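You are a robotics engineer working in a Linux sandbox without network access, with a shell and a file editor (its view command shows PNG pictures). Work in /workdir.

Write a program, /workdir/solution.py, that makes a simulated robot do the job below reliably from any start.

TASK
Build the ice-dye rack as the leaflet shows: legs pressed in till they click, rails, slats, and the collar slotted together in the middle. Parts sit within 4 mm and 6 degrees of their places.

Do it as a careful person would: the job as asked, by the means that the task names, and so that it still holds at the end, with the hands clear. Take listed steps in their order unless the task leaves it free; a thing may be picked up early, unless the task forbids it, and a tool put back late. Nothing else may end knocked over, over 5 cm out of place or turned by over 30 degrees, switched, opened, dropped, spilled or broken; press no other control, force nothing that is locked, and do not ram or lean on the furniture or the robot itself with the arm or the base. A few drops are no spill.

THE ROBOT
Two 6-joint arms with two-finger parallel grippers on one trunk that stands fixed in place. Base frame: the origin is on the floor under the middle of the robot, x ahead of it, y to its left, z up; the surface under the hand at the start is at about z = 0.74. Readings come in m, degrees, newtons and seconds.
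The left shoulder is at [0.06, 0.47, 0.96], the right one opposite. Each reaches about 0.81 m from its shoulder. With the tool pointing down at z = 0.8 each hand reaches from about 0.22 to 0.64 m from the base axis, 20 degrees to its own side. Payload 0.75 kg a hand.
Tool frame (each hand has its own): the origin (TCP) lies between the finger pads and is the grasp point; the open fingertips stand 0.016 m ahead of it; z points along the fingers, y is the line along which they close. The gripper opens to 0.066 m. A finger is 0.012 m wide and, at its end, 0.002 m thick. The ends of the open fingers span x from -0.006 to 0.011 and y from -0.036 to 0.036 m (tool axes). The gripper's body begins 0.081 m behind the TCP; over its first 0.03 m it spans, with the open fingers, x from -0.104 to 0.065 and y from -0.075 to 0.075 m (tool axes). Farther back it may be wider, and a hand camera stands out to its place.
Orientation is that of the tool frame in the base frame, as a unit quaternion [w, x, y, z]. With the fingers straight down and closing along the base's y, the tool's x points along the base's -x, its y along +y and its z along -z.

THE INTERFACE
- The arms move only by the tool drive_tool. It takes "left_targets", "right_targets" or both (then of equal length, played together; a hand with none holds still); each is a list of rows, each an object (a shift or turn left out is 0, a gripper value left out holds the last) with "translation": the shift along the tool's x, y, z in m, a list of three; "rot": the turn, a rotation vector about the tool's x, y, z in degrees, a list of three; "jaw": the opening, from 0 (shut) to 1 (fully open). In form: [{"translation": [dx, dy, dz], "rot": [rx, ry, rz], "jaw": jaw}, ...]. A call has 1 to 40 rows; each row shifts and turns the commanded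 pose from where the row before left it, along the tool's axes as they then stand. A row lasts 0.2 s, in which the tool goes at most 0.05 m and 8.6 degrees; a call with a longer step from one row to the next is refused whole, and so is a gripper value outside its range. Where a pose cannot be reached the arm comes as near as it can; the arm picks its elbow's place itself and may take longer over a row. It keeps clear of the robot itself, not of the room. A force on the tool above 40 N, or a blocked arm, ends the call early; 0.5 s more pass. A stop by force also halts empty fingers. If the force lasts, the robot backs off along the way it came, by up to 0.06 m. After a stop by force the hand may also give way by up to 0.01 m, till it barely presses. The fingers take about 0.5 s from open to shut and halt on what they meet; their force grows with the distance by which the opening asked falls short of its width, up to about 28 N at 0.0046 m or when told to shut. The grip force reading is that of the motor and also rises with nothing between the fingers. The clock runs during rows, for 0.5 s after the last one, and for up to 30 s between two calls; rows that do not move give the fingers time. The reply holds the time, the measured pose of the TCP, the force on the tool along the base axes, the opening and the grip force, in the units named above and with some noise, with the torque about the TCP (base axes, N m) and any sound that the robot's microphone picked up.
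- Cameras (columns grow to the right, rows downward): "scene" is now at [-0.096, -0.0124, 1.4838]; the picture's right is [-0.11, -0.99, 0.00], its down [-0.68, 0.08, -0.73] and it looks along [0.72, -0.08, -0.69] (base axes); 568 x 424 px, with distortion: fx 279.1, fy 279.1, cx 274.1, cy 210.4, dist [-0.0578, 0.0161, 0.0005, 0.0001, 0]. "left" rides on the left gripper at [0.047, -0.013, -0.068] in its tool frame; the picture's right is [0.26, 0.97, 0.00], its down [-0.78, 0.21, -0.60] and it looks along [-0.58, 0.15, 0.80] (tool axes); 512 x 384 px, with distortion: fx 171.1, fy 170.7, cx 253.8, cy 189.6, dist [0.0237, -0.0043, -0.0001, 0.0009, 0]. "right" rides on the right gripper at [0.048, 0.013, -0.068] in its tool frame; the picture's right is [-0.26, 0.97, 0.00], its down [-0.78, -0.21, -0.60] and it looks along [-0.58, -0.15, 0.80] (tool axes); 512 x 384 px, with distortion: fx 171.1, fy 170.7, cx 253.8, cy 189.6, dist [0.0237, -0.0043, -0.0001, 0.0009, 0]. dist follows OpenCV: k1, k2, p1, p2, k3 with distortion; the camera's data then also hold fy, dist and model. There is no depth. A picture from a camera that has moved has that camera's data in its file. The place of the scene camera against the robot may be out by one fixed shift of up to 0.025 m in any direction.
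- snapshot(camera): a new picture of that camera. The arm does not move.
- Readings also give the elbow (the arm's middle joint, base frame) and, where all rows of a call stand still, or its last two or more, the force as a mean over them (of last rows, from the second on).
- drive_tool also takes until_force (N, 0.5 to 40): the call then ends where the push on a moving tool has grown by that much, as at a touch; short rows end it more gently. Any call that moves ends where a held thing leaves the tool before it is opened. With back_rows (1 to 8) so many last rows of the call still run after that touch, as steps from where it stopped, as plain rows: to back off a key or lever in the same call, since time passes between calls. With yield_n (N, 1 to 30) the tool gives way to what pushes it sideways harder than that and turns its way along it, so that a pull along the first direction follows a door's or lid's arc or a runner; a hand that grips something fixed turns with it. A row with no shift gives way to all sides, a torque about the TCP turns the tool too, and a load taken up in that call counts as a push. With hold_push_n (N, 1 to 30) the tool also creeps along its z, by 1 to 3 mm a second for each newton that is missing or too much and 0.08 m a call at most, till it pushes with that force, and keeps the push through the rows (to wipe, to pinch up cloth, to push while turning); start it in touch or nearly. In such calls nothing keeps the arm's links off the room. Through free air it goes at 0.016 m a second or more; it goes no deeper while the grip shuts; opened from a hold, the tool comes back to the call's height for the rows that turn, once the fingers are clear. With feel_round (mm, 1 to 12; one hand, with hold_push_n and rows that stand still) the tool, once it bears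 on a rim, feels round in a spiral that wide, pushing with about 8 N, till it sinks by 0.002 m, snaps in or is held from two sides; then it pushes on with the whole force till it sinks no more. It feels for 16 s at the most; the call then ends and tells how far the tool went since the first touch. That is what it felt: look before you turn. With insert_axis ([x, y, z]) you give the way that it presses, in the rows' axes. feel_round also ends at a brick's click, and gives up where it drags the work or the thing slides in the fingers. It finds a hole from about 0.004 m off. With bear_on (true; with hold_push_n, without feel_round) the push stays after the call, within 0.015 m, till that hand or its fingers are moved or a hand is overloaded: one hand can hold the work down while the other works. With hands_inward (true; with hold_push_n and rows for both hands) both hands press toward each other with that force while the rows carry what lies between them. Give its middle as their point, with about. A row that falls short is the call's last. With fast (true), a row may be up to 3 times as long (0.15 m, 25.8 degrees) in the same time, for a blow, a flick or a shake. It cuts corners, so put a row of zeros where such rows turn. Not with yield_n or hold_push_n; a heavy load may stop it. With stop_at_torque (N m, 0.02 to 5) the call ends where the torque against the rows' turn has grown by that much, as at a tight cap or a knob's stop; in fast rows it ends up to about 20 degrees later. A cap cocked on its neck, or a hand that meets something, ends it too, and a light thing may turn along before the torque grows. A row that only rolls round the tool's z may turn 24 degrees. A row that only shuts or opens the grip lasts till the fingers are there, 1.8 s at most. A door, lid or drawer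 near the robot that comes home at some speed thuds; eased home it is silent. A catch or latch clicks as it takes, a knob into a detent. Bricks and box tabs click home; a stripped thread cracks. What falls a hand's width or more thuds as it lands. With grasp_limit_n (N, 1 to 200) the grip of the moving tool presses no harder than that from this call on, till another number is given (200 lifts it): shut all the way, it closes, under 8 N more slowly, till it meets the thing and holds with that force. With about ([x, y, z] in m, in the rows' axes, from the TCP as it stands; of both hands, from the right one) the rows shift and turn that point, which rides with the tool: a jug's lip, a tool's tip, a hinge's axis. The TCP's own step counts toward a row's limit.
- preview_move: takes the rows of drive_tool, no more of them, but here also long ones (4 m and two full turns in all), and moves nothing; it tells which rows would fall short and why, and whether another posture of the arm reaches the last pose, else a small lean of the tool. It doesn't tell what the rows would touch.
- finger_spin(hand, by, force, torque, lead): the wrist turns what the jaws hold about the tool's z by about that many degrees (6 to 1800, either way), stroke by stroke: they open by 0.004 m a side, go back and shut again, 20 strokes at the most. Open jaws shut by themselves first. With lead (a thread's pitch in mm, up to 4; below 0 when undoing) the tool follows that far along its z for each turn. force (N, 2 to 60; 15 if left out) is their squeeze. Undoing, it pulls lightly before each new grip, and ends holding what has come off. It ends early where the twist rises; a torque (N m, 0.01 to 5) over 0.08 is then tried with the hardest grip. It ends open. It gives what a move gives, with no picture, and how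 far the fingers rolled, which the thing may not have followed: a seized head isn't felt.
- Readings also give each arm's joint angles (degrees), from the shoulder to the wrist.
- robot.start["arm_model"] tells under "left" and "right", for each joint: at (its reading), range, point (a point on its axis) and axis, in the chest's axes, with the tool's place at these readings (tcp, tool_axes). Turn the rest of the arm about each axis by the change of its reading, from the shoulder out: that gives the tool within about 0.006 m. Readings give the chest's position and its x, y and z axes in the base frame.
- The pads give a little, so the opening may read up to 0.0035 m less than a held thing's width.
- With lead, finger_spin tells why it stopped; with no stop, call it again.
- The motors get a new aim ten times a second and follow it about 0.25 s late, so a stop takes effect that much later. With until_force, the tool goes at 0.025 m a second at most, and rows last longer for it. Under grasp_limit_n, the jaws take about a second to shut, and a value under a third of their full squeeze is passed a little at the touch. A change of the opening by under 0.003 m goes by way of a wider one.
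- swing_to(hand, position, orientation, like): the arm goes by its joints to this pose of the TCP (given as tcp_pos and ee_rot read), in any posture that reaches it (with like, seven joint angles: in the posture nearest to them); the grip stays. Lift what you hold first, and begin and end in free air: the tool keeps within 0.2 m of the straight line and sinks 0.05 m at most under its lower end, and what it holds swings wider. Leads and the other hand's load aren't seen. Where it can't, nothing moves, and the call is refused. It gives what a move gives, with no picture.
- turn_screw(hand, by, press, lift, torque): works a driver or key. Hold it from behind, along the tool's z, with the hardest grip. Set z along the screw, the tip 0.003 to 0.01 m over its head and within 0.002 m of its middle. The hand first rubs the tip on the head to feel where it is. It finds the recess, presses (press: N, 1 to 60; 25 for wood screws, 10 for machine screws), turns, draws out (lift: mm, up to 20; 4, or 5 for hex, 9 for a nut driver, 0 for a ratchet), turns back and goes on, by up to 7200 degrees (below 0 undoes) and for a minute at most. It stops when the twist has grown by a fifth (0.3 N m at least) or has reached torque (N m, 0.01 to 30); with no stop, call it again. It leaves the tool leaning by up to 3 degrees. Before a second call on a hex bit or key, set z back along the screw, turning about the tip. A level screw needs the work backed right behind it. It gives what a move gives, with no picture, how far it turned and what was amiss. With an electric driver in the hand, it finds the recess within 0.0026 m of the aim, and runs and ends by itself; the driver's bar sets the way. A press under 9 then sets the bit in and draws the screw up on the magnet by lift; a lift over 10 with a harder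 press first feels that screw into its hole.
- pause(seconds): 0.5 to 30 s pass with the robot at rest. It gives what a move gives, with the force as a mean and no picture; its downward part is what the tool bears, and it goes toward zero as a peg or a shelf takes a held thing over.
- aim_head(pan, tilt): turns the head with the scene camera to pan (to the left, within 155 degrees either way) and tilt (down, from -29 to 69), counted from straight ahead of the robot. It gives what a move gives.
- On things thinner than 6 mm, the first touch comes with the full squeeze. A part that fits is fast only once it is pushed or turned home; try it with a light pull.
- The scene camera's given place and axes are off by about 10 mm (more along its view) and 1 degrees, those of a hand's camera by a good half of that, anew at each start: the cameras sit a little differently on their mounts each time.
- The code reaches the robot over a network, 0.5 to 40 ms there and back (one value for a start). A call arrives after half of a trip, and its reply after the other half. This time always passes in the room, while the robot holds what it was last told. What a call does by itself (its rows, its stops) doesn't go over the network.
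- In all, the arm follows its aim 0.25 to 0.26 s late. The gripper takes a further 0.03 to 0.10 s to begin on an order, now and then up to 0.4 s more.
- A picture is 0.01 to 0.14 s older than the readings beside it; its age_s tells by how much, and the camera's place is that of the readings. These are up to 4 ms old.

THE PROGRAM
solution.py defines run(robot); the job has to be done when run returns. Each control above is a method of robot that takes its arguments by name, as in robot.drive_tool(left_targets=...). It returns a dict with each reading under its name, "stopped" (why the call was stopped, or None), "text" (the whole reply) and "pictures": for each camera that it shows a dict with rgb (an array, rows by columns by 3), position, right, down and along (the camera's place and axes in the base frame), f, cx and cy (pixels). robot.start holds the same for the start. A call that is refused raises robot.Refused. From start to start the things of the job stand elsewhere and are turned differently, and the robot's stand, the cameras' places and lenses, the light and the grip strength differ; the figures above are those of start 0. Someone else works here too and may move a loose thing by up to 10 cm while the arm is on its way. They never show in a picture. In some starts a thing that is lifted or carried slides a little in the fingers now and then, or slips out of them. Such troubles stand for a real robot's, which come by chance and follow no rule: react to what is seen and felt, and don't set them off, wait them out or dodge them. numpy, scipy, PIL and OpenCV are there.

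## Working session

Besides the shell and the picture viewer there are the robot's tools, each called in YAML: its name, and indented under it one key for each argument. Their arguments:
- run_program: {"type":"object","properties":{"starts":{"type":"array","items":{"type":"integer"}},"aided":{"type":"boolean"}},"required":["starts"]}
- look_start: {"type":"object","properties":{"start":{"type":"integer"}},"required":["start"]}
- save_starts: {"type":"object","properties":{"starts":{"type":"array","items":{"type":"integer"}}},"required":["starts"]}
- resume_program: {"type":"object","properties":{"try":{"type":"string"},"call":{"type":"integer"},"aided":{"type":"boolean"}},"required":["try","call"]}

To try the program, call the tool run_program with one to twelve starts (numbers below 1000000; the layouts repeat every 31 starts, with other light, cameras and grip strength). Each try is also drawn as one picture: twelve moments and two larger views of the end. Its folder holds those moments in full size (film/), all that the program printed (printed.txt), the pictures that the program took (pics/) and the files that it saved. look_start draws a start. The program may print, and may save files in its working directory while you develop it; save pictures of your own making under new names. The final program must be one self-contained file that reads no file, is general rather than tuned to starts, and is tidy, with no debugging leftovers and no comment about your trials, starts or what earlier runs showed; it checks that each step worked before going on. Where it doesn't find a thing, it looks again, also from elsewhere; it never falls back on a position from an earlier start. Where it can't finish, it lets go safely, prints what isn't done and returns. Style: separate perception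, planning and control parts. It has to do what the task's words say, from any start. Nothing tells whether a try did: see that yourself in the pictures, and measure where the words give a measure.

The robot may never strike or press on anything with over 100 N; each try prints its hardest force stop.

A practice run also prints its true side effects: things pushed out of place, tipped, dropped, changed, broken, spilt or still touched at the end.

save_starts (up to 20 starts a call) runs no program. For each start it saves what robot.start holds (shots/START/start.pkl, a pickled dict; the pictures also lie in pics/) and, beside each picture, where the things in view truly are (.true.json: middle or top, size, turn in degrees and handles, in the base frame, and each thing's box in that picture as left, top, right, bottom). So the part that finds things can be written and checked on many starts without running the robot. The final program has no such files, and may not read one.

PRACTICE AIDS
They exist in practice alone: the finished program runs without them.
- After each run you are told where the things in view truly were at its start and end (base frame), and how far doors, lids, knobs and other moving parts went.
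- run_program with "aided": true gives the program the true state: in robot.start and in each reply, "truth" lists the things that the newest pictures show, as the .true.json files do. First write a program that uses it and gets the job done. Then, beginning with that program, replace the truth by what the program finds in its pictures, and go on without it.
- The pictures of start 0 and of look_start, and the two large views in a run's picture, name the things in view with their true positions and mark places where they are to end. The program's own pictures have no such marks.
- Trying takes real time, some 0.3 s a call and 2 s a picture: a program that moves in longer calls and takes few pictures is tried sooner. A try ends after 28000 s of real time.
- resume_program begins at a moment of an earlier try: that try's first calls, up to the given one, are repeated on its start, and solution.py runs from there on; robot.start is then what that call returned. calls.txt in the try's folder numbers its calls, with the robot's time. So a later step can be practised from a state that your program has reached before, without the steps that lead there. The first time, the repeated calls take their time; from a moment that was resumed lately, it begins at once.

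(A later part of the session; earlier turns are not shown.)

```bash
cd /workdir; cat src/a_geom.py src/b_shapes.py src/c_kin.py
```

```text
"""Builds the ice-dye rack: legs into the pan, rails, slats, and the slotted collar.

Sections: geometry and part models, arm kinematics, perception, planning, control, the job.
Lengths are in metres, angles in radians, poses are 4x4 matrices.
"""
import collections
import contextlib
import copy
import functools
import itertools
import math
import re

import cv2
import numpy as np
from scipy.spatial import ConvexHull
from scipy.spatial.transform import Rotation

cv2.setNumThreads(1)

# ======================================================================================
# Geometry
# ======================================================================================
MM = 0.001
DEG = math.pi / 180
EX, EY, EZ = np.eye(3)


def unit(v):
    v = np.asarray(v, float)
    return v / (np.linalg.norm(v, axis=-1, keepdims=True) + 1e-12)


def norm(v):
    return float(np.linalg.norm(v))


def cross(a, b):
    a, b = np.asarray(a), np.asarray(b)
    return np.stack([a[..., 1] * b[..., 2] - a[..., 2] * b[..., 1],
                     a[..., 2] * b[..., 0] - a[..., 0] * b[..., 2],
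                     a[..., 0] * b[..., 1] - a[..., 1] * b[..., 0]], -1)


def skew(v):
    return np.array([[0, -v[2], v[1]], [v[2], 0, -v[0]], [-v[1], v[0], 0.0]])


def rot(vector):
    """Rotation matrix of a rotation vector."""
    return cv2.Rodrigues(np.array(vector, float))[0]


def rotvec(R):
    return Rotation.from_matrix(R).as_rotvec()


def turn_between(a, b):
    """The smallest rotation that takes direction a to direction b."""
    axis = cross(a, b)
    return rot(unit(axis) * math.atan2(norm(axis), float(np.dot(a, b))))


def angle_between(a, b):
    return math.atan2(norm(cross(a, b)), float(np.dot(a, b)))


def wrap(angle):
    return (angle + math.pi) % (2 * math.pi) - math.pi


def pose(p=(0, 0, 0), R=None):
    T = np.eye(4)
    T[:3, 3] = p
    if R is not None:
        T[:3, :3] = R
    return T


def flat_pose(x, y, z, yaw):
    return pose((x, y, z), rot(EZ * yaw))


def inv(T):
    return pose(-T[:3, :3].T @ T[:3, 3], T[:3, :3].T)


def apply(T, points):
    return np.asarray(points) @ T[:3, :3].T + T[:3, 3]


def shifted(T, d):
    return pose(T[:3, 3] + d, T[:3, :3])


def nudged(T, d):
    """T shifted by d[:3] and turned about its own origin by d[3:], both in the parent's axes."""
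    return pose(T[:3, 3] + d[:3], rot(d[3:]) @ T[:3, :3])


def difference(A, B):
    """The nudge that takes pose B to pose A."""
    return np.r_[A[:3, 3] - B[:3, 3], rotvec(A[:3, :3] @ B[:3, :3].T)]


def blend(A, B, share):
    return nudged(A, difference(B, A) * share)


def lever(offset):
    """Turns a nudge about one point into the same motion about a point that lies offset from it."""
    M = np.eye(6)
    M[:3, 3:] = -skew(offset)
    return M


def both(R):
    """Rotates the shift and the turn of a nudge."""
    return np.kron(np.eye(2), R)


def spread(shift, turn, R=None):
    """A nudge's covariance from standard deviations in mm and degrees along the axes R."""
    C = np.diag(np.r_[np.ones(3) * shift * MM, np.ones(3) * turn * DEG] ** 2)
    return C if R is None else both(R) @ C @ both(R).T


def yaw_of(T):
    return math.atan2(T[1, 0], T[0, 0])


# ======================================================================================
# Part models: sharp edges to find in pictures, convex solids for hiding and for collisions
# ======================================================================================
class Shape:
    """A part in its own frame: origin in the middle of its box, x along it, z up as built."""
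    SPACING = 1.5 * MM

    def __init__(self, colour, size, grain=4.0):
        self.colour, self.grain = colour, grain * MM
        self.half = np.array(size) * MM / 2
        self.samples, self.tubes, self.hulls = [], [], []

    def line(self, a, b, n1, n2, w1, w2, convex=True, weight=1.0):
        """An edge between faces with normals n1, n2, which extend from it by the vectors w1, w2."""
        a, b = np.array(a) * MM, np.array(b) * MM
        count = max(1, round(norm(b - a) / self.SPACING))
        for share in (np.arange(count) + 0.5) / count:
            self.samples.append(np.r_[a + (b - a) * share, (b - a) / count, n1, n2,
                                      np.array(w1) * MM, np.array(w2) * MM, convex, weight])

    def circle(self, centre, radius, face1, face2, convex=True, weight=1.0):
        """A round edge about z; each face is (radial and axial normal, radial and axial extent)."""
        count = max(16, round(2 * math.pi * radius * MM / self.SPACING * 1.5))
        for angle in np.arange(count) * 2 * math.pi / count:
            out = np.array([math.cos(angle), math.sin(angle), 0])
            n1, w1, n2, w2 = [out * r + EZ * z for r, z in np.reshape(face1 + face2, (4, 2))]
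            self.samples.append(np.r_[(np.array(centre) + out * radius) * MM,
                                      cross(EZ, out) * 2 * math.pi * radius * MM / count,
                                      unit(n1), unit(n2), w1 * MM, w2 * MM, convex, weight])

    def prism(self, profile, width):
        """The edges of a counter-clockwise (x, z) profile drawn out along y."""
        points = np.array([(x, 0, z) for x, z in profile], float)
        sides = np.roll(points, -1, 0) - points
        normals = unit(cross(EY, sides))
        for i, (a, side, n) in enumerate(zip(points, sides, normals)):
            for y in (EY, -EY):
                self.line(a + y * width / 2, a + side + y * width / 2, y, n, -n * 9, -y * width)
            self.line(a - EY * width / 2, a + EY * width / 2, normals[i - 1], n, -sides[i - 1], side,
                      convex=side @ normals[i - 1] < 0)

    def solid(self, vertices):
        self.hulls.append(np.array(list(vertices), float) * MM)

    def slab(self, profile, width):
        self.solid((x, y, z) for x, z in profile for y in (-width / 2, width / 2))

    def box(self, low, high):
        self.solid(itertools.product(*zip(low, high)))

    def tube(self, x, y, z0, r0, z1, r1):
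        self.tubes.append(np.array([x, y, z0, r0, z1, r1]) * MM)
        self.solid((x + r * math.cos(a), y + r * math.sin(a), z)
                   for z, r in ((z0, r0), (z1, r1)) for a in np.arange(10) * math.pi / 5)

    def finish(self):
        table = np.array(self.samples).reshape(-1, 20)
        self.point, self.along, self.n1, self.n2, self.w1, self.w2 = np.split(table[:, :18], 6, axis=1)
        self.convex, self.weight = table[:, 18] > 0, table[:, 19]
        planes, wire = [], []
        for vertices in self.hulls:
            hull = ConvexHull(vertices)
            planes.append(np.unique(hull.equations.round(5), axis=0))
            for i, j in itertools.combinations(hull.vertices, 2):
                a, b = vertices[i], vertices[j]
                on_both = (np.abs(planes[-1] @ np.c_[[a, b], [1, 1]].T) < 2e-5).all(1)
                if on_both.sum() >= 2:
                    wire.append(np.linspace(a, b, 2 + int(norm(b - a) / self.grain)))
        most = max(len(p) for p in planes)
        self.planes = np.array([np.vstack([p] + [p[:1]] * (most - len(p))) for p in planes])
        wire = np.vstack(wire)
        self.wire = wire[np.unique(np.round(wire / (0.4 * self.grain)), axis=0, return_index=True)[1]]
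        self.low, self.high = wire.min(0), wire.max(0)
        self.corners = np.array(list(itertools.product(*zip(self.low, self.high))))
        self.radius = float(np.linalg.norm(wire, axis=1).max())
        return self

    def clearance(self, points):
        """Roughly the distance of points (own frame) from the part; negative inside."""
        return (self.planes[..., :3] @ points.T + self.planes[..., 3:]).max(1).min(0)

    def hides(self, eye, points, grow=-0.4 * MM):
        """Which points (own frame) the part covers when seen from eye."""
        start = (self.planes[..., :3] @ eye + self.planes[..., 3] - grow)[..., None]
        rate = self.planes[..., :3] @ (points - eye).T
        t = -start / np.where(np.abs(rate) < 1e-9, 1e-9, rate)
        enter = np.maximum(np.where(rate < 0, t, 0).max(1), 0)
        return (enter < np.where(rate >= 0, t, 1).min(1).clip(None, 1)).any(0)

    def outline(self, eye):
        """Edge samples that face the eye: point, step along, step inward, is-silhouette, weight, face extents.

        The pale parts show by their shading alone: there inward means toward the brighter, upturned face.
        """
        sight = eye - self.point
        front1, front2 = (sight * self.n1).sum(1) > 0, (sight * self.n2).sum(1) > 0
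        keep = np.where(self.convex, front1 | front2, front1 & front2)
        near = np.where(front1[:, None], self.w1, self.w2)
        far = np.where(front1[:, None], self.w2, self.w1)
        inward = np.where((front1 != front2)[:, None], -(self.n1 + self.n2), near)
        rim, shaded = front1 != front2, self.colour in ('white', 'plain')
        if shaded:
            inward, rim = inward * np.where(np.where(front1, self.n1[:, 2], self.n2[:, 2]) > 0.5, 1, -1)[:, None], keep
        rows = [np.c_[self.point, self.along, unit(inward), rim, self.weight, near, far][keep]]
        for x, y, z0, r0, z1, r1 in self.tubes:
            offset = eye[:2] - (x, y)
            slope = (r1 - r0) / (z1 - z0)
            cosine = (r0 + slope * (eye[2] - z0)) / max(norm(offset), 1e-6)
            if abs(cosine) > 0.9:
                continue
            count = max(2, round((z1 - z0) / self.SPACING))
            share = ((np.arange(count) + 0.5) / count)[:, None]
            for side in (-1, 1):
                angle = math.atan2(offset[1], offset[0]) + side * math.acos(cosine)
                out = np.array([math.cos(angle), math.sin(angle), 0])
                a, b = np.array([x, y, z0]) + out * r0, np.array([x, y, z1]) + out * r1
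                rest = np.r_[(b - a) / count, out if shaded else -out, 1, 1, -out * 2 * r0, -out * 2 * r0]
                rows.append(np.c_[a + (b - a) * share, np.tile(rest, (count, 1))])
        return np.vstack(rows)


def distance(a, A, b, B, beyond=0.02):
    """Roughly the gap between shapes a and b at poses A and B, up to beyond; negative if they overlap."""
    gap = beyond
    if norm(A[:3, 3] - B[:3, 3]) < a.radius + b.radius + beyond:
        for one, other, T in ((a, b, inv(B) @ A), (b, a, inv(A) @ B)):
            points = apply(T, one.wire)
            points = points[((points > other.low - beyond) & (points < other.high + beyond)).all(1)]
            if len(points):
                gap = min(gap, float(other.clearance(points).min()))
    return gap


def coincide(shape, A, B):
    """Whether two parts of one shape would have to pass through each other."""
    core = np.linspace(-0.8, 0.8, 17)[:, None] * shape.half * (shape.half == shape.half.max())
    return shape.clearance(apply(inv(A) @ B, core)).min() < 0.3 * shape.half.min()


def tooth(x0, x1, z0, z1, chamfer=2.1):
    """A chamfered tooth's profile from its right foot to its left foot."""
    return [(x1, z0), (x1, z1 - chamfer), (x1 - chamfer, z1), (x0 + chamfer, z1), (x0, z1 - chamfer), (x0, z0)]


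def make_rail():
    shape = Shape('green', (236, 18, 22))
    floor, pitch, notch = 3.0, 36.0, 6.4
    spans = [(2 * pitch + notch, 2 * pitch + notch + 13.8)] + [(k * pitch + notch, (k + 1) * pitch - notch) for k in (1, 0)]
    spans += [(-b, -a) for a, b in reversed(spans)]
    teeth = [tooth(a, b, floor, 11) for a, b in spans]
    shape.prism([(-118, -11), (118, -11), (118, floor)] + sum(teeth, []) + [(-118, floor)], 18)
    shape.box((-118, -9, -11), (118, 9, floor))
    for profile in teeth:
        shape.slab([(x, z - 2 * (z == floor)) for x, z in profile], 18)
    for x in (-105, 105):
        shape.circle((x, 0, floor), 4.7, (0, 1, 4, 0), (-1, 0, 0, -14))
        shape.circle((x, 0, -11), 4.7, (0, -1, 4, 0), (-1, 0, 0, 14))
    return shape.finish()


def make_wall(colour, length, slot_at, up):
    """A collar wall whose two slots open upward (up = 1) or downward (up = -1)."""
    shape = Shape(colour, (length, 10, 40))
    end, floor, slot = length / 2, -0.3, 5.65
    spans = [(slot_at + slot, end), (slot - slot_at, slot_at - slot), (-end, -slot_at - slot)]
    teeth = [tooth(a, b, floor, 20) for a, b in spans]
    shape.prism([(x * up, z * up) for x, z in [(-end, -20), (end, -20)] + sum(teeth, [])[1:-1]], 10)
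    shape.slab([(x, z * up) for x in (-end, end) for z in (-20, floor)], 10)
    for profile in teeth:
        shape.slab([(x, (z - 2 * (z == floor)) * up) for x, z in profile], 10)
    return shape.finish()


def make_slat():
    shape = Shape('white', (180, 12, 12))
    for out, reach, run, span in rectangle_sides(89.8, 5.8):
        middle = out * reach + EZ * 6
        shape.line(middle - run * span, middle + run * span, EZ, out, -out * 12, -EZ * 12)
    shape.box((-90, -6, -6), (90, 6, 6))
    return shape.finish()


def make_leg():
    shape = Shape('dark', (18, 18, 65))
    low, shoulder, top = -32.5, 20.2, 32.5
    radius, foot, bevel, peg, tip, taper = 9.0, 7.0, 2.1, 3.9, 3.0, 1.8
    shape.tube(0, 0, low, foot, low + bevel, radius)
    shape.tube(0, 0, low + bevel, radius, shoulder, radius)
    shape.tube(0, 0, shoulder, peg, top - taper, peg)
    shape.tube(0, 0, top - taper, peg, top, tip)
    foot_cone, tip_cone = (bevel, foot - radius), (taper, peg - tip)
    shape.circle((0, 0, low), foot, (0, -1, -foot, 0), foot_cone + (radius - foot, bevel))
    shape.circle((0, 0, low + bevel), radius, (1, 0, 0, 40), foot_cone + (foot - radius, -bevel))
    shape.circle((0, 0, shoulder), radius, (0, 1, peg - radius, 0), (1, 0, 0, -40))
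    shape.circle((0, 0, top - taper), peg, (1, 0, 0, -10), tip_cone + (tip - peg, taper))
    shape.circle((0, 0, top), tip, (0, 1, -2 * tip, 0), tip_cone + (peg - tip, -taper))
    return shape.finish()


def make_pan():
    shape = Shape('plain', (270, 200, 24), grain=5.0)
    top, floor, rim, wall, corner, outer, inner = 10.4, -9.0, 12.0, 2.4, 16.0, 13.4, 9.3
    for x, y in itertools.product((-105, 105), (-68, 68)):
        shape.tube(x, y, floor, outer, top, outer)
        shape.circle((x, y, top), outer, (0, 1, inner - outer, 0), (1, 0, 0, floor - top))
        shape.circle((x, y, top), inner, (0, 1, outer - inner, 0), (-1, 0, 0, floor - top))
    for out, reach, run, span in rectangle_sides(134.7, 99.8):
        a, b = out * reach - run * (span - corner), out * reach + run * (span - corner)
        drop = EZ * (-12 - rim)
        shape.line(a + EZ * rim, b + EZ * rim, EZ, out, -out * wall, drop, weight=0.3)
        shape.line(a + EZ * rim - out * wall, b + EZ * rim - out * wall, EZ, -out, out * wall, drop, weight=0.3)
        shape.box(a - run * corner * 0.7 - EZ * 12, b + run * corner * 0.7 - out * wall + EZ * rim)
    shape.box((-131, -96, -12), (131, 96, floor))
    return shape.finish()


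def rectangle_sides(hx, hy):
    return (EX, hx, EY, hy), (-EX, hx, EY, hy), (EY, hy, EX, hx), (-EY, hy, EX, hx)


def make_board():
    """The work board; z = 0 is its top."""
    shape = Shape('grey', (340, 820, 18), grain=8.0)
    for out, reach, run, span in rectangle_sides(170, 410):
        a, b = out * reach - run * span, out * reach + run * span
        shape.line(a, b, EZ, out, -out * 50, -EZ * 9, weight=0.2)
        shape.line(a - EZ * 9, b - EZ * 9, -EZ, out, -out * 50, EZ * 9, weight=0.2)
    shape.box((-170, -410, -9), (170, 410, 0))
    return shape.finish()


def make_fittings():
    """The leg rings and the slat rests, in the board's frame."""
    shape = Shape('grey', (340, 820, 12), grain=8.0)
    for x, y in itertools.product((30, 105), (-185, -245)):
        shape.box((x - 12, y - 12, 0), (x + 12, y + 12, 6))
    for x in (2, 117):
        shape.box((x - 3, 165, 0), (x + 3, 385, 6))
    return shape.finish()


def make_leaflet():
    """The leaflet and its stand, in the board's frame."""
    shape = Shape('white', (140, 426, 280), grain=12.0)
    shape.slab([(192, -9), (330, -9), (330, 270), (317, 270)], 426)
    return shape.finish()


FINGER = np.array([[(-0.4, 0, 16), (9.8, 0, 16), (9.5, 2.1, 16), (0, 2.1, 16)],
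                   [(-17.2, 4.6, -30), (18.1, 4.9, -30), (18.6, 22.1, -30), (-17, 22.1, -30)]])


@functools.lru_cache(maxsize=None)
def make_fingers(gap):
    """The two fingers in the tool's frame at an opening in mm, as the hand's own camera sees them."""
    shape = Shape('dark', (40, 60, 100))
    for side in (1, -1):
        def placed(points):
            return (np.array(points, float) + EY * gap / 2) * (1, side, 1)

        tip, root = placed(FINGER)
        normals = [unit(cross(root[i] - tip[i], root[(i + 1) % 4] - tip[i])) for i in range(4)]
        normals = [n * np.sign(n @ (root[i] - root.mean(0))) for i, n in enumerate(normals)]
        for i in range(4):
            shape.line(tip[i], root[i], normals[i - 1], normals[i], EZ * 0, EZ * 0, weight=1.0 * (i < 3))
            shape.line(tip[i], tip[(i + 1) % 4], EZ, normals[i], EZ * 0, EZ * 0)
        shape.solid(np.vstack([tip, root]))
        shape.solid(np.vstack([root, placed([(x, y, z) for x, z in ((-23, -51), (-23, -75), (13, -62)) for y in (6, 40)])]))
        shape.solid(placed([(23 + 8 * math.cos(a), y, 8 * math.sin(a) - 51.5)
                            for a in np.arange(10) * math.pi / 5 for y in (7.8, 23.6)]))
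    return shape.finish()


@functools.lru_cache(maxsize=None)
def make_gripper(gap):
    """The whole hand in the tool's frame at an opening in mm, for keeping it clear of things."""
    shape = Shape('dark', (170, 150, 250), grain=6.0)
    for side in (1, -1):
        knuckle = [(x, y, z) for x in (-25, 27) for y in (5, 31) for z in (-40, -82)]
        shape.solid((np.vstack([FINGER.reshape(-1, 3), (-6, 0, 16), (-6, 2, 16)]) + EY * gap / 2) * (1, side, 1))
        shape.solid((np.vstack([FINGER[1], knuckle]) + EY * gap / 2) * (1, side, 1))
    shape.box((-36, -75, -135), (36, 75, -81))
    shape.slab([(-30, -81), (-65, -81), (-106, -105), (-106, -150), (-30, -150)], 84)
    shape.box((30, -28, -110), (66, 28, -62))
    shape.box((-38, -42, -240), (38, 42, -135))
    return shape.finish()


SHAPES = {'board': make_board(), 'pan': make_pan(), 'leg': make_leg(), 'rail': make_rail(), 'slat': make_slat(),
          'long wall': make_wall('blue', 180, 66, 1), 'short wall': make_wall('orange', 136, 46, -1)}
FITTINGS, LEAFLET = make_fittings(), make_leaflet()
COUNTS = {'board': 1, 'pan': 1, 'rail': 2, 'long wall': 2, 'short wall': 2, 'slat': 5, 'leg': 4}
SPARES = {'leg': 2, 'slat': 2, 'long wall': 1, 'short wall': 1}
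TABLE, BOARD_TOP, PAN_FLOOR = 0.740, 0.749, -0.009


# ======================================================================================
# Arm kinematics
# ======================================================================================
HANDS = ('left', 'right')
OTHER = {'left': 'right', 'right': 'left'}
TOOL_DOWN = np.diag([-1.0, 1.0, -1.0])


class Arm:
    """One arm: waist, shoulder, elbow, forearm roll, wrist pitch, wrist roll.

    The true tool pose differs from the one read by an error vector: joint offsets, sag of the three
    pitch joints per N m, link lengths, a nudge of the base, a local remainder, and the camera's mount.
    """
    UPPER_LEAN = 11.23 * DEG
    PITCHES = [1, 2, 4]
    OFFSETS, SAG, LINKS, BASE, SLACK, MOUNT = (slice(a, b) for a, b in ((0, 6), (6, 9), (9, 12), (12, 18), (18, 24), (24, 30)))
    DOUBT = np.r_[np.full(6, 2.0 * DEG), np.array([0.1, 0.3, 0.4]) * DEG, np.full(3, 1.5 * MM),
                  np.full(3, 4.5 * MM), np.full(3, 0.3 * DEG), np.full(3, 0.45 * MM), np.full(3, 0.12 * DEG),
                  np.array([4.5, 4.5, 6.0]) * MM, np.full(3, 0.4 * DEG)]

    def __init__(self, start, hand):
        model = start['arm_model'][hand]
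        points = np.array(model['point'])
        self.shoulder = np.array(start['chest position']) + points[1] @ np.array(start['chest axes'])
        self.links = np.linalg.norm(np.diff([points[1], points[3], points[5], model['tcp']], axis=0), axis=1)
        self.limits = np.array(model['range'])[[0, 1, 3, 4, 5, 6]] * DEG
        self.mount = inv(read_pose(start, hand)) @ camera_pose(start['pictures'][hand])

    def chain(self, q, longer=0.0):
        """The tool pose, and each joint's axis and a point on it."""
        upper, fore, hand = self.links + longer
        R1 = rot(EZ * q[0])
        side = R1[:, 1]
        elbow = self.shoulder + upper * (rot(side * (q[1] + self.UPPER_LEAN)) @ EZ)
        R3 = rot(side * (q[1] + q[2])) @ R1
        wrist = elbow + fore * R3[:, 2]
        R4 = R3 @ rot(EZ * q[3])
        R5 = R4 @ rot(EY * q[4])
        tool = pose(wrist + hand * R5[:, 2], R5 @ rot(EZ * q[5]))
        axes = np.array([EZ, side, side, R3[:, 2], R4[:, 1], R5[:, 2]])
        return tool, axes, np.array([self.shoulder, self.shoulder, elbow, wrist, wrist, wrist])

    def forward(self, q):
        return self.chain(q)[0]

    def inverse(self, T, longer=0.0, straightest=1.0):
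        """Joint angles with the elbow up and the wrist bent one way, for a pose or a stack of poses."""
        upper, fore, hand = self.links + longer
        w = T[..., :3, 3] - hand * T[..., :3, 2] - self.shoulder
        waist = np.arctan2(w[..., 1], w[..., 0])
        bend = np.arccos((((w * w).sum(-1) - upper ** 2 - fore ** 2) / (2 * upper * fore)).clip(-1, straightest))
        lean = (np.arctan2(np.hypot(w[..., 0], w[..., 1]), w[..., 2])
                - np.arctan2(fore * np.sin(bend), upper + fore * np.cos(bend)))
        c, s, cp, sp = np.cos(waist), np.sin(waist), np.cos(lean + bend), np.sin(lean + bend)
        rows = np.stack([np.stack(row, -1) for row in ((c * cp, s * cp, -sp), (-s, c, 0 * c), (c * sp, s * sp, cp))], -2)
        M = rows @ T[..., :3, :3]
        return np.stack([waist, lean - self.UPPER_LEAN, bend + self.UPPER_LEAN, np.arctan2(M[..., 1, 2], M[..., 0, 2]),
                         np.arccos(M[..., 2, 2].clip(-1, 1)), np.arctan2(M[..., 2, 1], -M[..., 2, 0])], -1)

    def raised(self, q, angle):
        """The arm swung up at the shoulder; once the upper arm stands upright, at the elbow."""
        share = np.clip(q[1] + self.UPPER_LEAN - 4 * DEG, 0, angle)
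        return q - np.array([0, share, angle - share, 0, 0, 0])

    def load(self, q):
        """Roughly the torques that the arm's weight puts on the three pitch joints."""
        tool, axes, points = self.chain(q)
        masses = ((0.8, (points[1] + points[2]) / 2, 1), (0.7, (points[2] + points[3]) / 2, 2),
                  (0.9, points[3] + 0.09 * tool[:3, 2], 4))
        return np.array([sum(-9.8 * mass * cross(axes[j], centre - points[j])[2] for mass, centre, last in masses if last >= j)
                         for j in self.PITCHES])

    def true_pose(self, q, error):
        """Where the tool is when the joints read q, and how that depends on the error vector."""
        load = self.load(q)
        angles = q + error[self.OFFSETS]
        angles[self.PITCHES] += error[self.SAG] * load
        tool, axes, points = self.chain(angles, error[self.LINKS])
        J = np.zeros((6, len(error)))
        J[:, self.OFFSETS] = np.vstack([cross(axes, tool[:3, 3] - points).T, axes.T])
        J[:, self.SAG] = J[:, self.PITCHES] * load
        J[:3, self.LINKS] = np.array([unit(points[2] - points[1]), axes[3], axes[5]]).T
        J[:, self.BASE] = lever(tool[:3, 3] - self.shoulder)
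        J[:, self.SLACK] = np.eye(6)
        return nudged(self._base(error) @ tool, error[self.SLACK]), J

    def reading_for(self, T, error):
        """The joint readings at which the tool is truly at T."""
        q = self.rough_reading(nudged(T, -error[self.SLACK]), error)
        q[self.PITCHES] -= error[self.SAG] * self.load(q)
        return q

    def rough_reading(self, T, error):
        """As reading_for, for a stack of poses, leaving out the smallest terms. The elbow stays a little bent."""
        straightest = math.cos(10 * DEG + error[self.OFFSETS][2])
        return self.inverse(inv(self._base(error)) @ T, error[self.LINKS], straightest) - error[self.OFFSETS]

    def _base(self, error):
        return nudged(pose(self.shoulder), error[self.BASE]) @ pose(-self.shoulder)


def read_pose(reading, hand):
    w, x, y, z = reading[hand + '_ee_rot']
    return pose(reading[hand + '_tcp_pos'], Rotation.from_quat([x, y, z, w]).as_matrix())


def camera_pose(data):
    return pose(data['position'], Rotation.from_matrix(np.array([data['right'], data['down'], data['along']]).T).as_matrix())
```

```bash
cd /workdir; cat src/h_control.py src/i_skills.py
```

```text
# ======================================================================================
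# Control, part 1: soft joints, with friction fed forward and the rest corrected from the readings
# ======================================================================================
FULL_OPENING = 66.0


class Stopped(Exception):
    """The robot ended a move early."""


class Motion:
    """Drives the hands to true poses. Openings are in mm."""
    LAG_MIDDLE = np.array([0, -0.65, 0.1, 0, -0.1, 0]) * DEG
    LAG_SWING = np.array([0.15, 1.05, 0.35, 0.17, 0.2, 0.17]) * DEG
    STIFFNESS = np.array([43, 265, 227, 10.4, 37, 10.4])

    def __init__(self, robot, belief):
        self.robot, self.belief, self.sounds = robot, belief, []
        self.aim = {hand: read_pose(robot.start, hand) for hand in HANDS}
        self.goal = dict(belief.q)
        self.side = {hand: np.zeros(6) for hand in HANDS}
        self.trim = {hand: np.zeros(6) for hand in HANDS}

    def _rows_to(self, hand, extra=0.0):
        """Rows that take the command to where it brings the joints to their goal, and extra beyond."""
        lag = self.LAG_MIDDLE + self.LAG_SWING * self.side[hand] + self.trim[hand]
        start, end, rows = self.aim[hand], self.belief.arms[hand].forward(self.goal[hand] + lag + extra), []
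        span = difference(end, start)
        count = max(1, math.ceil(max(norm(span[:3]) / 0.048, norm(span[3:]) / (8.4 * DEG))))
        for i in range(count):
            reached = blend(start, end, (i + 1) / count)
            step, self.aim[hand] = inv(self.aim[hand]) @ reached, reached
            rows.append({'translation': step[:3, 3].tolist(), 'rot': (rotvec(step[:3, :3]) / DEG).tolist()})
        return rows

    def _rows_along(self, hand, path, pace):
        """Rows through a list of joint readings, at about pace metres a row."""
        arm, rows = self.belief.arms[hand], []
        for q in path:
            poses = [arm.forward(between) for between in np.linspace(self.goal[hand], q, 4)]
            spans = [difference(b, a) for a, b in zip(poses, poses[1:])]
            count = max(1, math.ceil(3 * max(max(norm(s[:3]) / pace, norm(s[3:]) / (7.5 * DEG)) for s in spans)))
            for between in np.linspace(self.goal[hand], q, count + 1)[1:]:
                self.side[hand] = (self.side[hand] + (between - self.goal[hand]) / (0.5 * DEG)).clip(-1, 1)
                self.goal[hand] = between
                rows += self._rows_to(hand)
        return rows

    def send(self, rows):
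        """Plays each hand's rows. After a stop, the command stands where the hand is."""
        count = max(map(len, rows.values()))
        for first in range(0, count, 40):
            targets = {hand + '_targets': (own + [{}] * count)[first:min(count, first + 40)] for hand, own in rows.items()}
            self.reply = reply = self.robot.drive_tool(**targets)
            self.belief.read(reply)
            self.sounds += re.findall(r'\w+', str(reply.get('heard', '')))
            if reply['stopped']:
                for hand in rows:
                    self.aim[hand] = read_pose(reply, hand)
                    self._stand(hand)
                raise Stopped(reply['stopped'])

    def _stand(self, hand):
        self.goal[hand], self.side[hand], self.trim[hand] = self.belief.q[hand], np.zeros(6), np.zeros(6)

    def follow(self, paths, opening=None, rest=1, pace=0.04):
        """Takes one hand or both through lists of joint readings."""
        rows = {hand: self._rows_along(hand, path, pace) + [{}] * rest for hand, path in paths.items()}
        if opening is not None:
            for own in rows.values():
                own[len(own) // 2] = dict(own[len(own) // 2], jaw=min(1.0, opening / FULL_OPENING))
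        self.send(rows)

    def joints(self, hand, T):
        return self.belief.arms[hand].reading_for(T, self.belief.error(hand))

    def line(self, hand, T, opening=None, rest=0, pace=0.015):
        """A straight move."""
        start = self.belief.arms[hand].true_pose(self.goal[hand], self.belief.error(hand))[0]
        count = max(1, math.ceil(norm(T[:3, 3] - start[:3, 3]) / pace))
        self.follow({hand: [self.joints(hand, blend(start, T, (i + 1) / count)) for i in range(count)]}, opening, rest)

    def steer(self, hand, T, rest=0):
        """A short move that also makes up for half of what the joints missed of the last one."""
        self.trim[hand] = (self.trim[hand] + 0.5 * (self.goal[hand] - self.belief.q[hand])).clip(-1.2 * DEG, 1.2 * DEG)
        self.line(hand, T, rest=rest)

    def forget_trim(self, hand):
        self.trim[hand] = np.zeros(6)

    def bear(self, hand, force, point):
        """Pushes straight down through a point with about force newtons, until the hand's next move."""
        _, axes, points = self.belief.arms[hand].chain(self.goal[hand] + self.belief.error(hand)[Arm.OFFSETS])
        self.send({hand: self._rows_to(hand, -force * cross(axes, point - points)[:, 2] / self.STIFFNESS) + [{}]})

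    def relax(self, hand):
        """Takes the command back to where the hand is, so that it pushes nothing."""
        self._stand(hand)
        self.send({hand: self._rows_to(hand)})

    def grip(self, hand, opening):
        """Sets the fingers and returns the opening that they reach."""
        self.send({hand: [{'jaw': min(1.0, opening / FULL_OPENING)}]})
        return self.belief.gap[hand] / MM

    def rest(self, hand, rows=1):
        self.send({hand: [{}] * rows})


# ======================================================================================
# Control, part 2: taking, handing over, lowering and letting go
# ======================================================================================
def tool_pose(hand, x, y, z, inward=0, pitch=0):
    """A pose on the hand's own side, with the fingers turned inward and pitched forward from straight down."""
    side = 1 if hand == 'left' else -1
    return pose((x, side * y, z), rot(EZ * -side * inward * DEG) @ rot(EY * -pitch * DEG) @ TOOL_DOWN)


def miss(shape, T, goal):
    """How far the corners of a shape at T lie beside and above their places at goal."""
    offsets = apply(T, shape.corners) - apply(goal, shape.corners)
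    return float(np.linalg.norm(offsets[:, :2], axis=1).max()), float(offsets[:, 2].mean())


def differs(A, B, shift, turn):
    """Whether two poses differ by more than so many mm or degrees."""
    change = difference(A, B)
    return norm(change[:3]) > shift * MM or norm(change[3:]) > turn * DEG


class Skills:
    PARKED = (0.40, 0.398, 1.0, 12)
    PUSHES = {'leg': (4, 7, 10, 13, 16, 19), 'rail': (3,), 'slat': (2,), 'long wall': (), 'short wall': (2, 4)}

    def __init__(self, belief, eyes, planner, motion):
        self.belief, self.eyes, self.planner, self.motion = belief, eyes, planner, motion
        self.grasp = None

    # ---- moving --------------------------------------------------------------------
    def travel(self, hand, T, opening=None, rest=1):
        self.motion.forget_trim(hand)
        self.motion.follow({hand: self.planner.route(hand, self.motion.joints(hand, T))}, opening, rest)

    def park(self, *hands):
        for hand in sorted(hands, key=lambda hand: -self.belief.pose(hand)[2, 3]):
            T = tool_pose(hand, *self.PARKED)
            if differs(self.belief.pose(hand), T, 40, 25):
                self.travel(hand, T, rest=0)

    def visit(self, hand, T):
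        """Takes an open hand to a place to look from."""
        self.park(OTHER[hand])
        self.travel(hand, T, FULL_OPENING, rest=2)

    def lift(self, hand, height, pace=0.015):
        self.motion.forget_trim(hand)
        self.motion.line(hand, shifted(self.belief.pose(hand), EZ * height), pace=pace)

    def settle(self, hand, tool, shape, offset, tolerance, tries):
        """Steers until a shape that rides at offset from the tool is where it would be with the tool at tool."""
        for _ in range(tries):
            beside, above = miss(shape, self.belief.pose(hand) @ offset, tool @ offset)
            if beside < tolerance and abs(above) < 2 * MM:
                return
            self.motion.steer(hand, tool)

    def recover(self):
        """After a stop: sees what is still held, frees the other fingers, and lifts low hands clear."""
        belief = self.belief
        self.motion.rest(HANDS[0], 3)
        part = belief.held()
        holder = part.parent if part and self.still_held(part) else None
        for hand in sorted(HANDS, key=lambda hand: hand == holder):
            if hand != holder:
                self.motion.grip(hand, belief.gap[hand] / MM + 12)
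            if belief.pose(hand)[2, 3] < 0.93:
                self.lift(hand, 0.06)

    # ---- taking --------------------------------------------------------------------
    def take(self, part, way):
        """Closes a hand on the part, looking twice on the way. Fails if the part isn't as the plan had it."""
        belief, motion, hand = self.belief, self.motion, way.hand
        planned = belief.pose(part)

        def tool(gap):
            return way.backed_off(belief.pose(part), gap)

        def as_planned():
            self.eyes.look(hand, part)
            return not part.lost and not differs(belief.pose(part), planned, 12, 10)

        wide = next((o for o in (FULL_OPENING, 48) if o > way.opening and self.planner.room(tool(0.06), o, part) > 8 * MM), way.opening)
        self.travel(hand, tool(0.07), wide)
        if not as_planned():
            return False
        motion.line(hand, tool(0.02), way.opening, rest=1)
        if as_planned():
            motion.steer(hand, tool(0.011))
            self.settle(hand, tool(0.011), make_fingers(10), np.eye(4), (way.opening - way.grasp.width) * MM / 4, 3)
            motion.steer(hand, tool(0.002))
            self.settle(hand, tool(0), make_fingers(10), np.eye(4), 3 * MM, 2)
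            if not differs(belief.pose(hand), tool(0), 4.5, 8) and abs(motion.grip(hand, 0) - way.grasp.width + 1.5) < 3.5:
                return True
            motion.grip(hand, way.opening)
            belief.loosen(part, belief.wander(part))
            self.planner.mishaps[part, way.grasp] += 0.7
        motion.forget_trim(hand)
        motion.line(hand, way.backed_off(planned, 0.07))
        return False

    def hold(self, part, way):
        """The closed fingers centre and square the part; along them it stays as it was."""
        belief, grasp = self.belief, way.grasp
        change = difference(inv(belief.pose(way.hand)) @ way.backed_off(belief.pose(part), 0), np.eye(4))
        local = nudged(np.eye(4), change * (1, 0, 1, 0, 1, 0)) @ inv(way.symmetry @ grasp.T)
        arm, unsure = lever(local[:3, 3]), 1 if grasp.start is grasp.T else 2.5
        doubt = spread(np.array([1.0, 0.3, unsure]), np.array([0.8, 1.5 * unsure, 0.8]))
        belief.put(part, local, arm @ doubt @ arm.T, way.hand)
        part.seat = None
        self.grasp = Grasp(inv(local), way.symmetry[:3, :3] @ grasp.approach, grasp.width, slacks=grasp.slacks)

    def holding(self, part):
        """The held part as a source for the planner."""
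        self.grasp.T = self.grasp.start = inv(part.local)
        return [Held(part.parent, self.grasp)]

    def still_held(self, part):
        """Whether the fingers still stand on the part; if not, it counts as lost below the hand."""
        belief = self.belief
        if part.parent in HANDS and belief.gap[part.parent] / MM < self.grasp.width - 5:
            x, y, _ = belief.pose(part)[:3, 3]
            belief.put(part, flat_pose(x, y, BOARD_TOP, 0), spread(20, 5))
            part.lost = True
        return part.parent in HANDS

    def pick_up(self, part, way):
        self.park(OTHER[way.hand])
        if not self.take(part, way):
            return False
        self.hold(part, way)
        self.lift(way.hand, 0.06, pace=0.012)
        return self.still_held(part)

    def hand_over(self, part, plan):
        belief, motion, giver, grasp = self.belief, self.motion, part.parent, self.grasp
        self.travel(giver, plan.meeting @ inv(part.local))
        motion.steer(giver, plan.meeting @ inv(part.local), rest=2)
        belief.loosen(part, 0.1 * belief.wander(part))
        self.eyes.look(giver, part)
        if self.still_held(part) and self.take(part, plan.taker):
            away = -belief.pose(part)[:3, :3] @ grasp.approach
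            self.hold(part, plan.taker)
            motion.grip(giver, grasp.width + grasp.slacks[0][0])
            motion.forget_trim(giver)
            motion.line(giver, shifted(belief.pose(giver), away * 0.06))
            self.park(giver)
        else:
            self.planner.mishaps[part, plan.taker.grasp] += 0.3
            self.park(plan.taker.hand)

    def drag_pan(self, plan):
        """Pinches the pan's rim and slides the pan over the board."""
        belief, motion, pan, hand = self.belief, self.motion, self.belief.pan, plan.pick.hand
        self.park(OTHER[hand])
        if not self.take(pan, plan.pick):
            return
        start, way = belief.pose(hand), (plan.seat.T - belief.pose(pan))[:3, 3] * (1, 1, 0)
        with contextlib.suppress(Stopped):
            motion.line(hand, shifted(start, way + EZ * MM), pace=0.006, rest=1)
        motion.relax(hand)
        belief.shift(pan, shifted(belief.pose(pan), (belief.pose(hand) - start)[:3, 3] * (1, 1, 0)))
        belief.loosen(pan, belief.wander(pan))
        motion.grip(hand, plan.pick.opening)
        self.lift(hand, 0.09)

    # ---- placing -------------------------------------------------------------------
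    def lower(self, part, way, seat, offset):
        """Lines the part up over its seat and lets it down. If it doesn't get home, it is lifted clear again."""
        belief, motion, hand = self.belief, self.motion, way.hand

        def tool(height):
            return nudged(self.planner.goal(seat) @ way.symmetry, offset + np.r_[EZ * height, 0, 0, 0]) @ inv(part.local)

        def height():
            return miss(part.shape, belief.pose(part), self.planner.goal(seat) @ way.symmetry)[1]

        hover = tool(seat.entry + 0.04)
        self.travel(hand, hover)
        belief.loosen(part, 0.1 * belief.wander(part))
        self.eyes.look(hand, belief.pan, part)
        if not self.still_held(part) or belief.pan.lost or differs(tool(seat.entry + 0.04), hover, 25, 8):
            return False
        motion.line(hand, tool(seat.entry + 0.012))
        motion.steer(hand, tool(seat.entry + 0.008), rest=1)
        if seat.base:
            self.eyes.look(hand, belief.pan)
            motion.steer(hand, tool(seat.entry + 0.004))
            self.settle(hand, tool(seat.entry + 0.003), part.shape, part.local, 1.0 * MM, 6)
        motion.sounds.clear()
        with contextlib.suppress(Stopped):
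            self.descend(part, seat, tool, height)
        if not self.still_held(part):
            return False
        if not seat.base or ('snap' in motion.sounds if part.kind == 'leg' else height() < 2.5 * MM):
            return True
        motion.relax(hand)
        self.lift(hand, seat.entry + 0.012 - height(), pace=0.008)
        return False

    def descend(self, part, seat, tool, height):
        """Lets the part down in small steps till it is guided, then home, with a push where that is needed."""
        motion, hand = self.motion, part.parent
        for level in np.arange(seat.entry, seat.guided - 0.001, -0.003):
            motion.steer(hand, tool(level), gain=0.4)
            if height() > level + 3.5 * MM:
                break
        else:
            motion.line(hand, tool(-0.002), pace=0.005, rest=1)
        for force in self.PUSHES[part.kind] if seat.base else ():
            home = 'snap' in motion.sounds if part.kind == 'leg' else height() < 1.2 * MM
            if home or (force > 4 and height() > seat.guided):
                break
            motion.bear(hand, force, self.belief.pose(part)[:3, 3])

    def release(self, part, way, seat):
        """Lets go, draws the hand up, and looks at what it has left."""
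        belief, motion, hand = self.belief, self.motion, way.hand
        motion.relax(hand)
        belief.attach(part, seat.base)
        belief.loosen(part, 0.1 * belief.wander(part))
        belief.loosen(belief.pan, 0.02 * belief.wander(belief.pan))
        motion.grip(hand, way.opening)
        self.lift(hand, 0.06)
        motion.follow({hand: []}, FULL_OPENING, rest=2)
        return self.eyes.look(hand, belief.pan, part)
```

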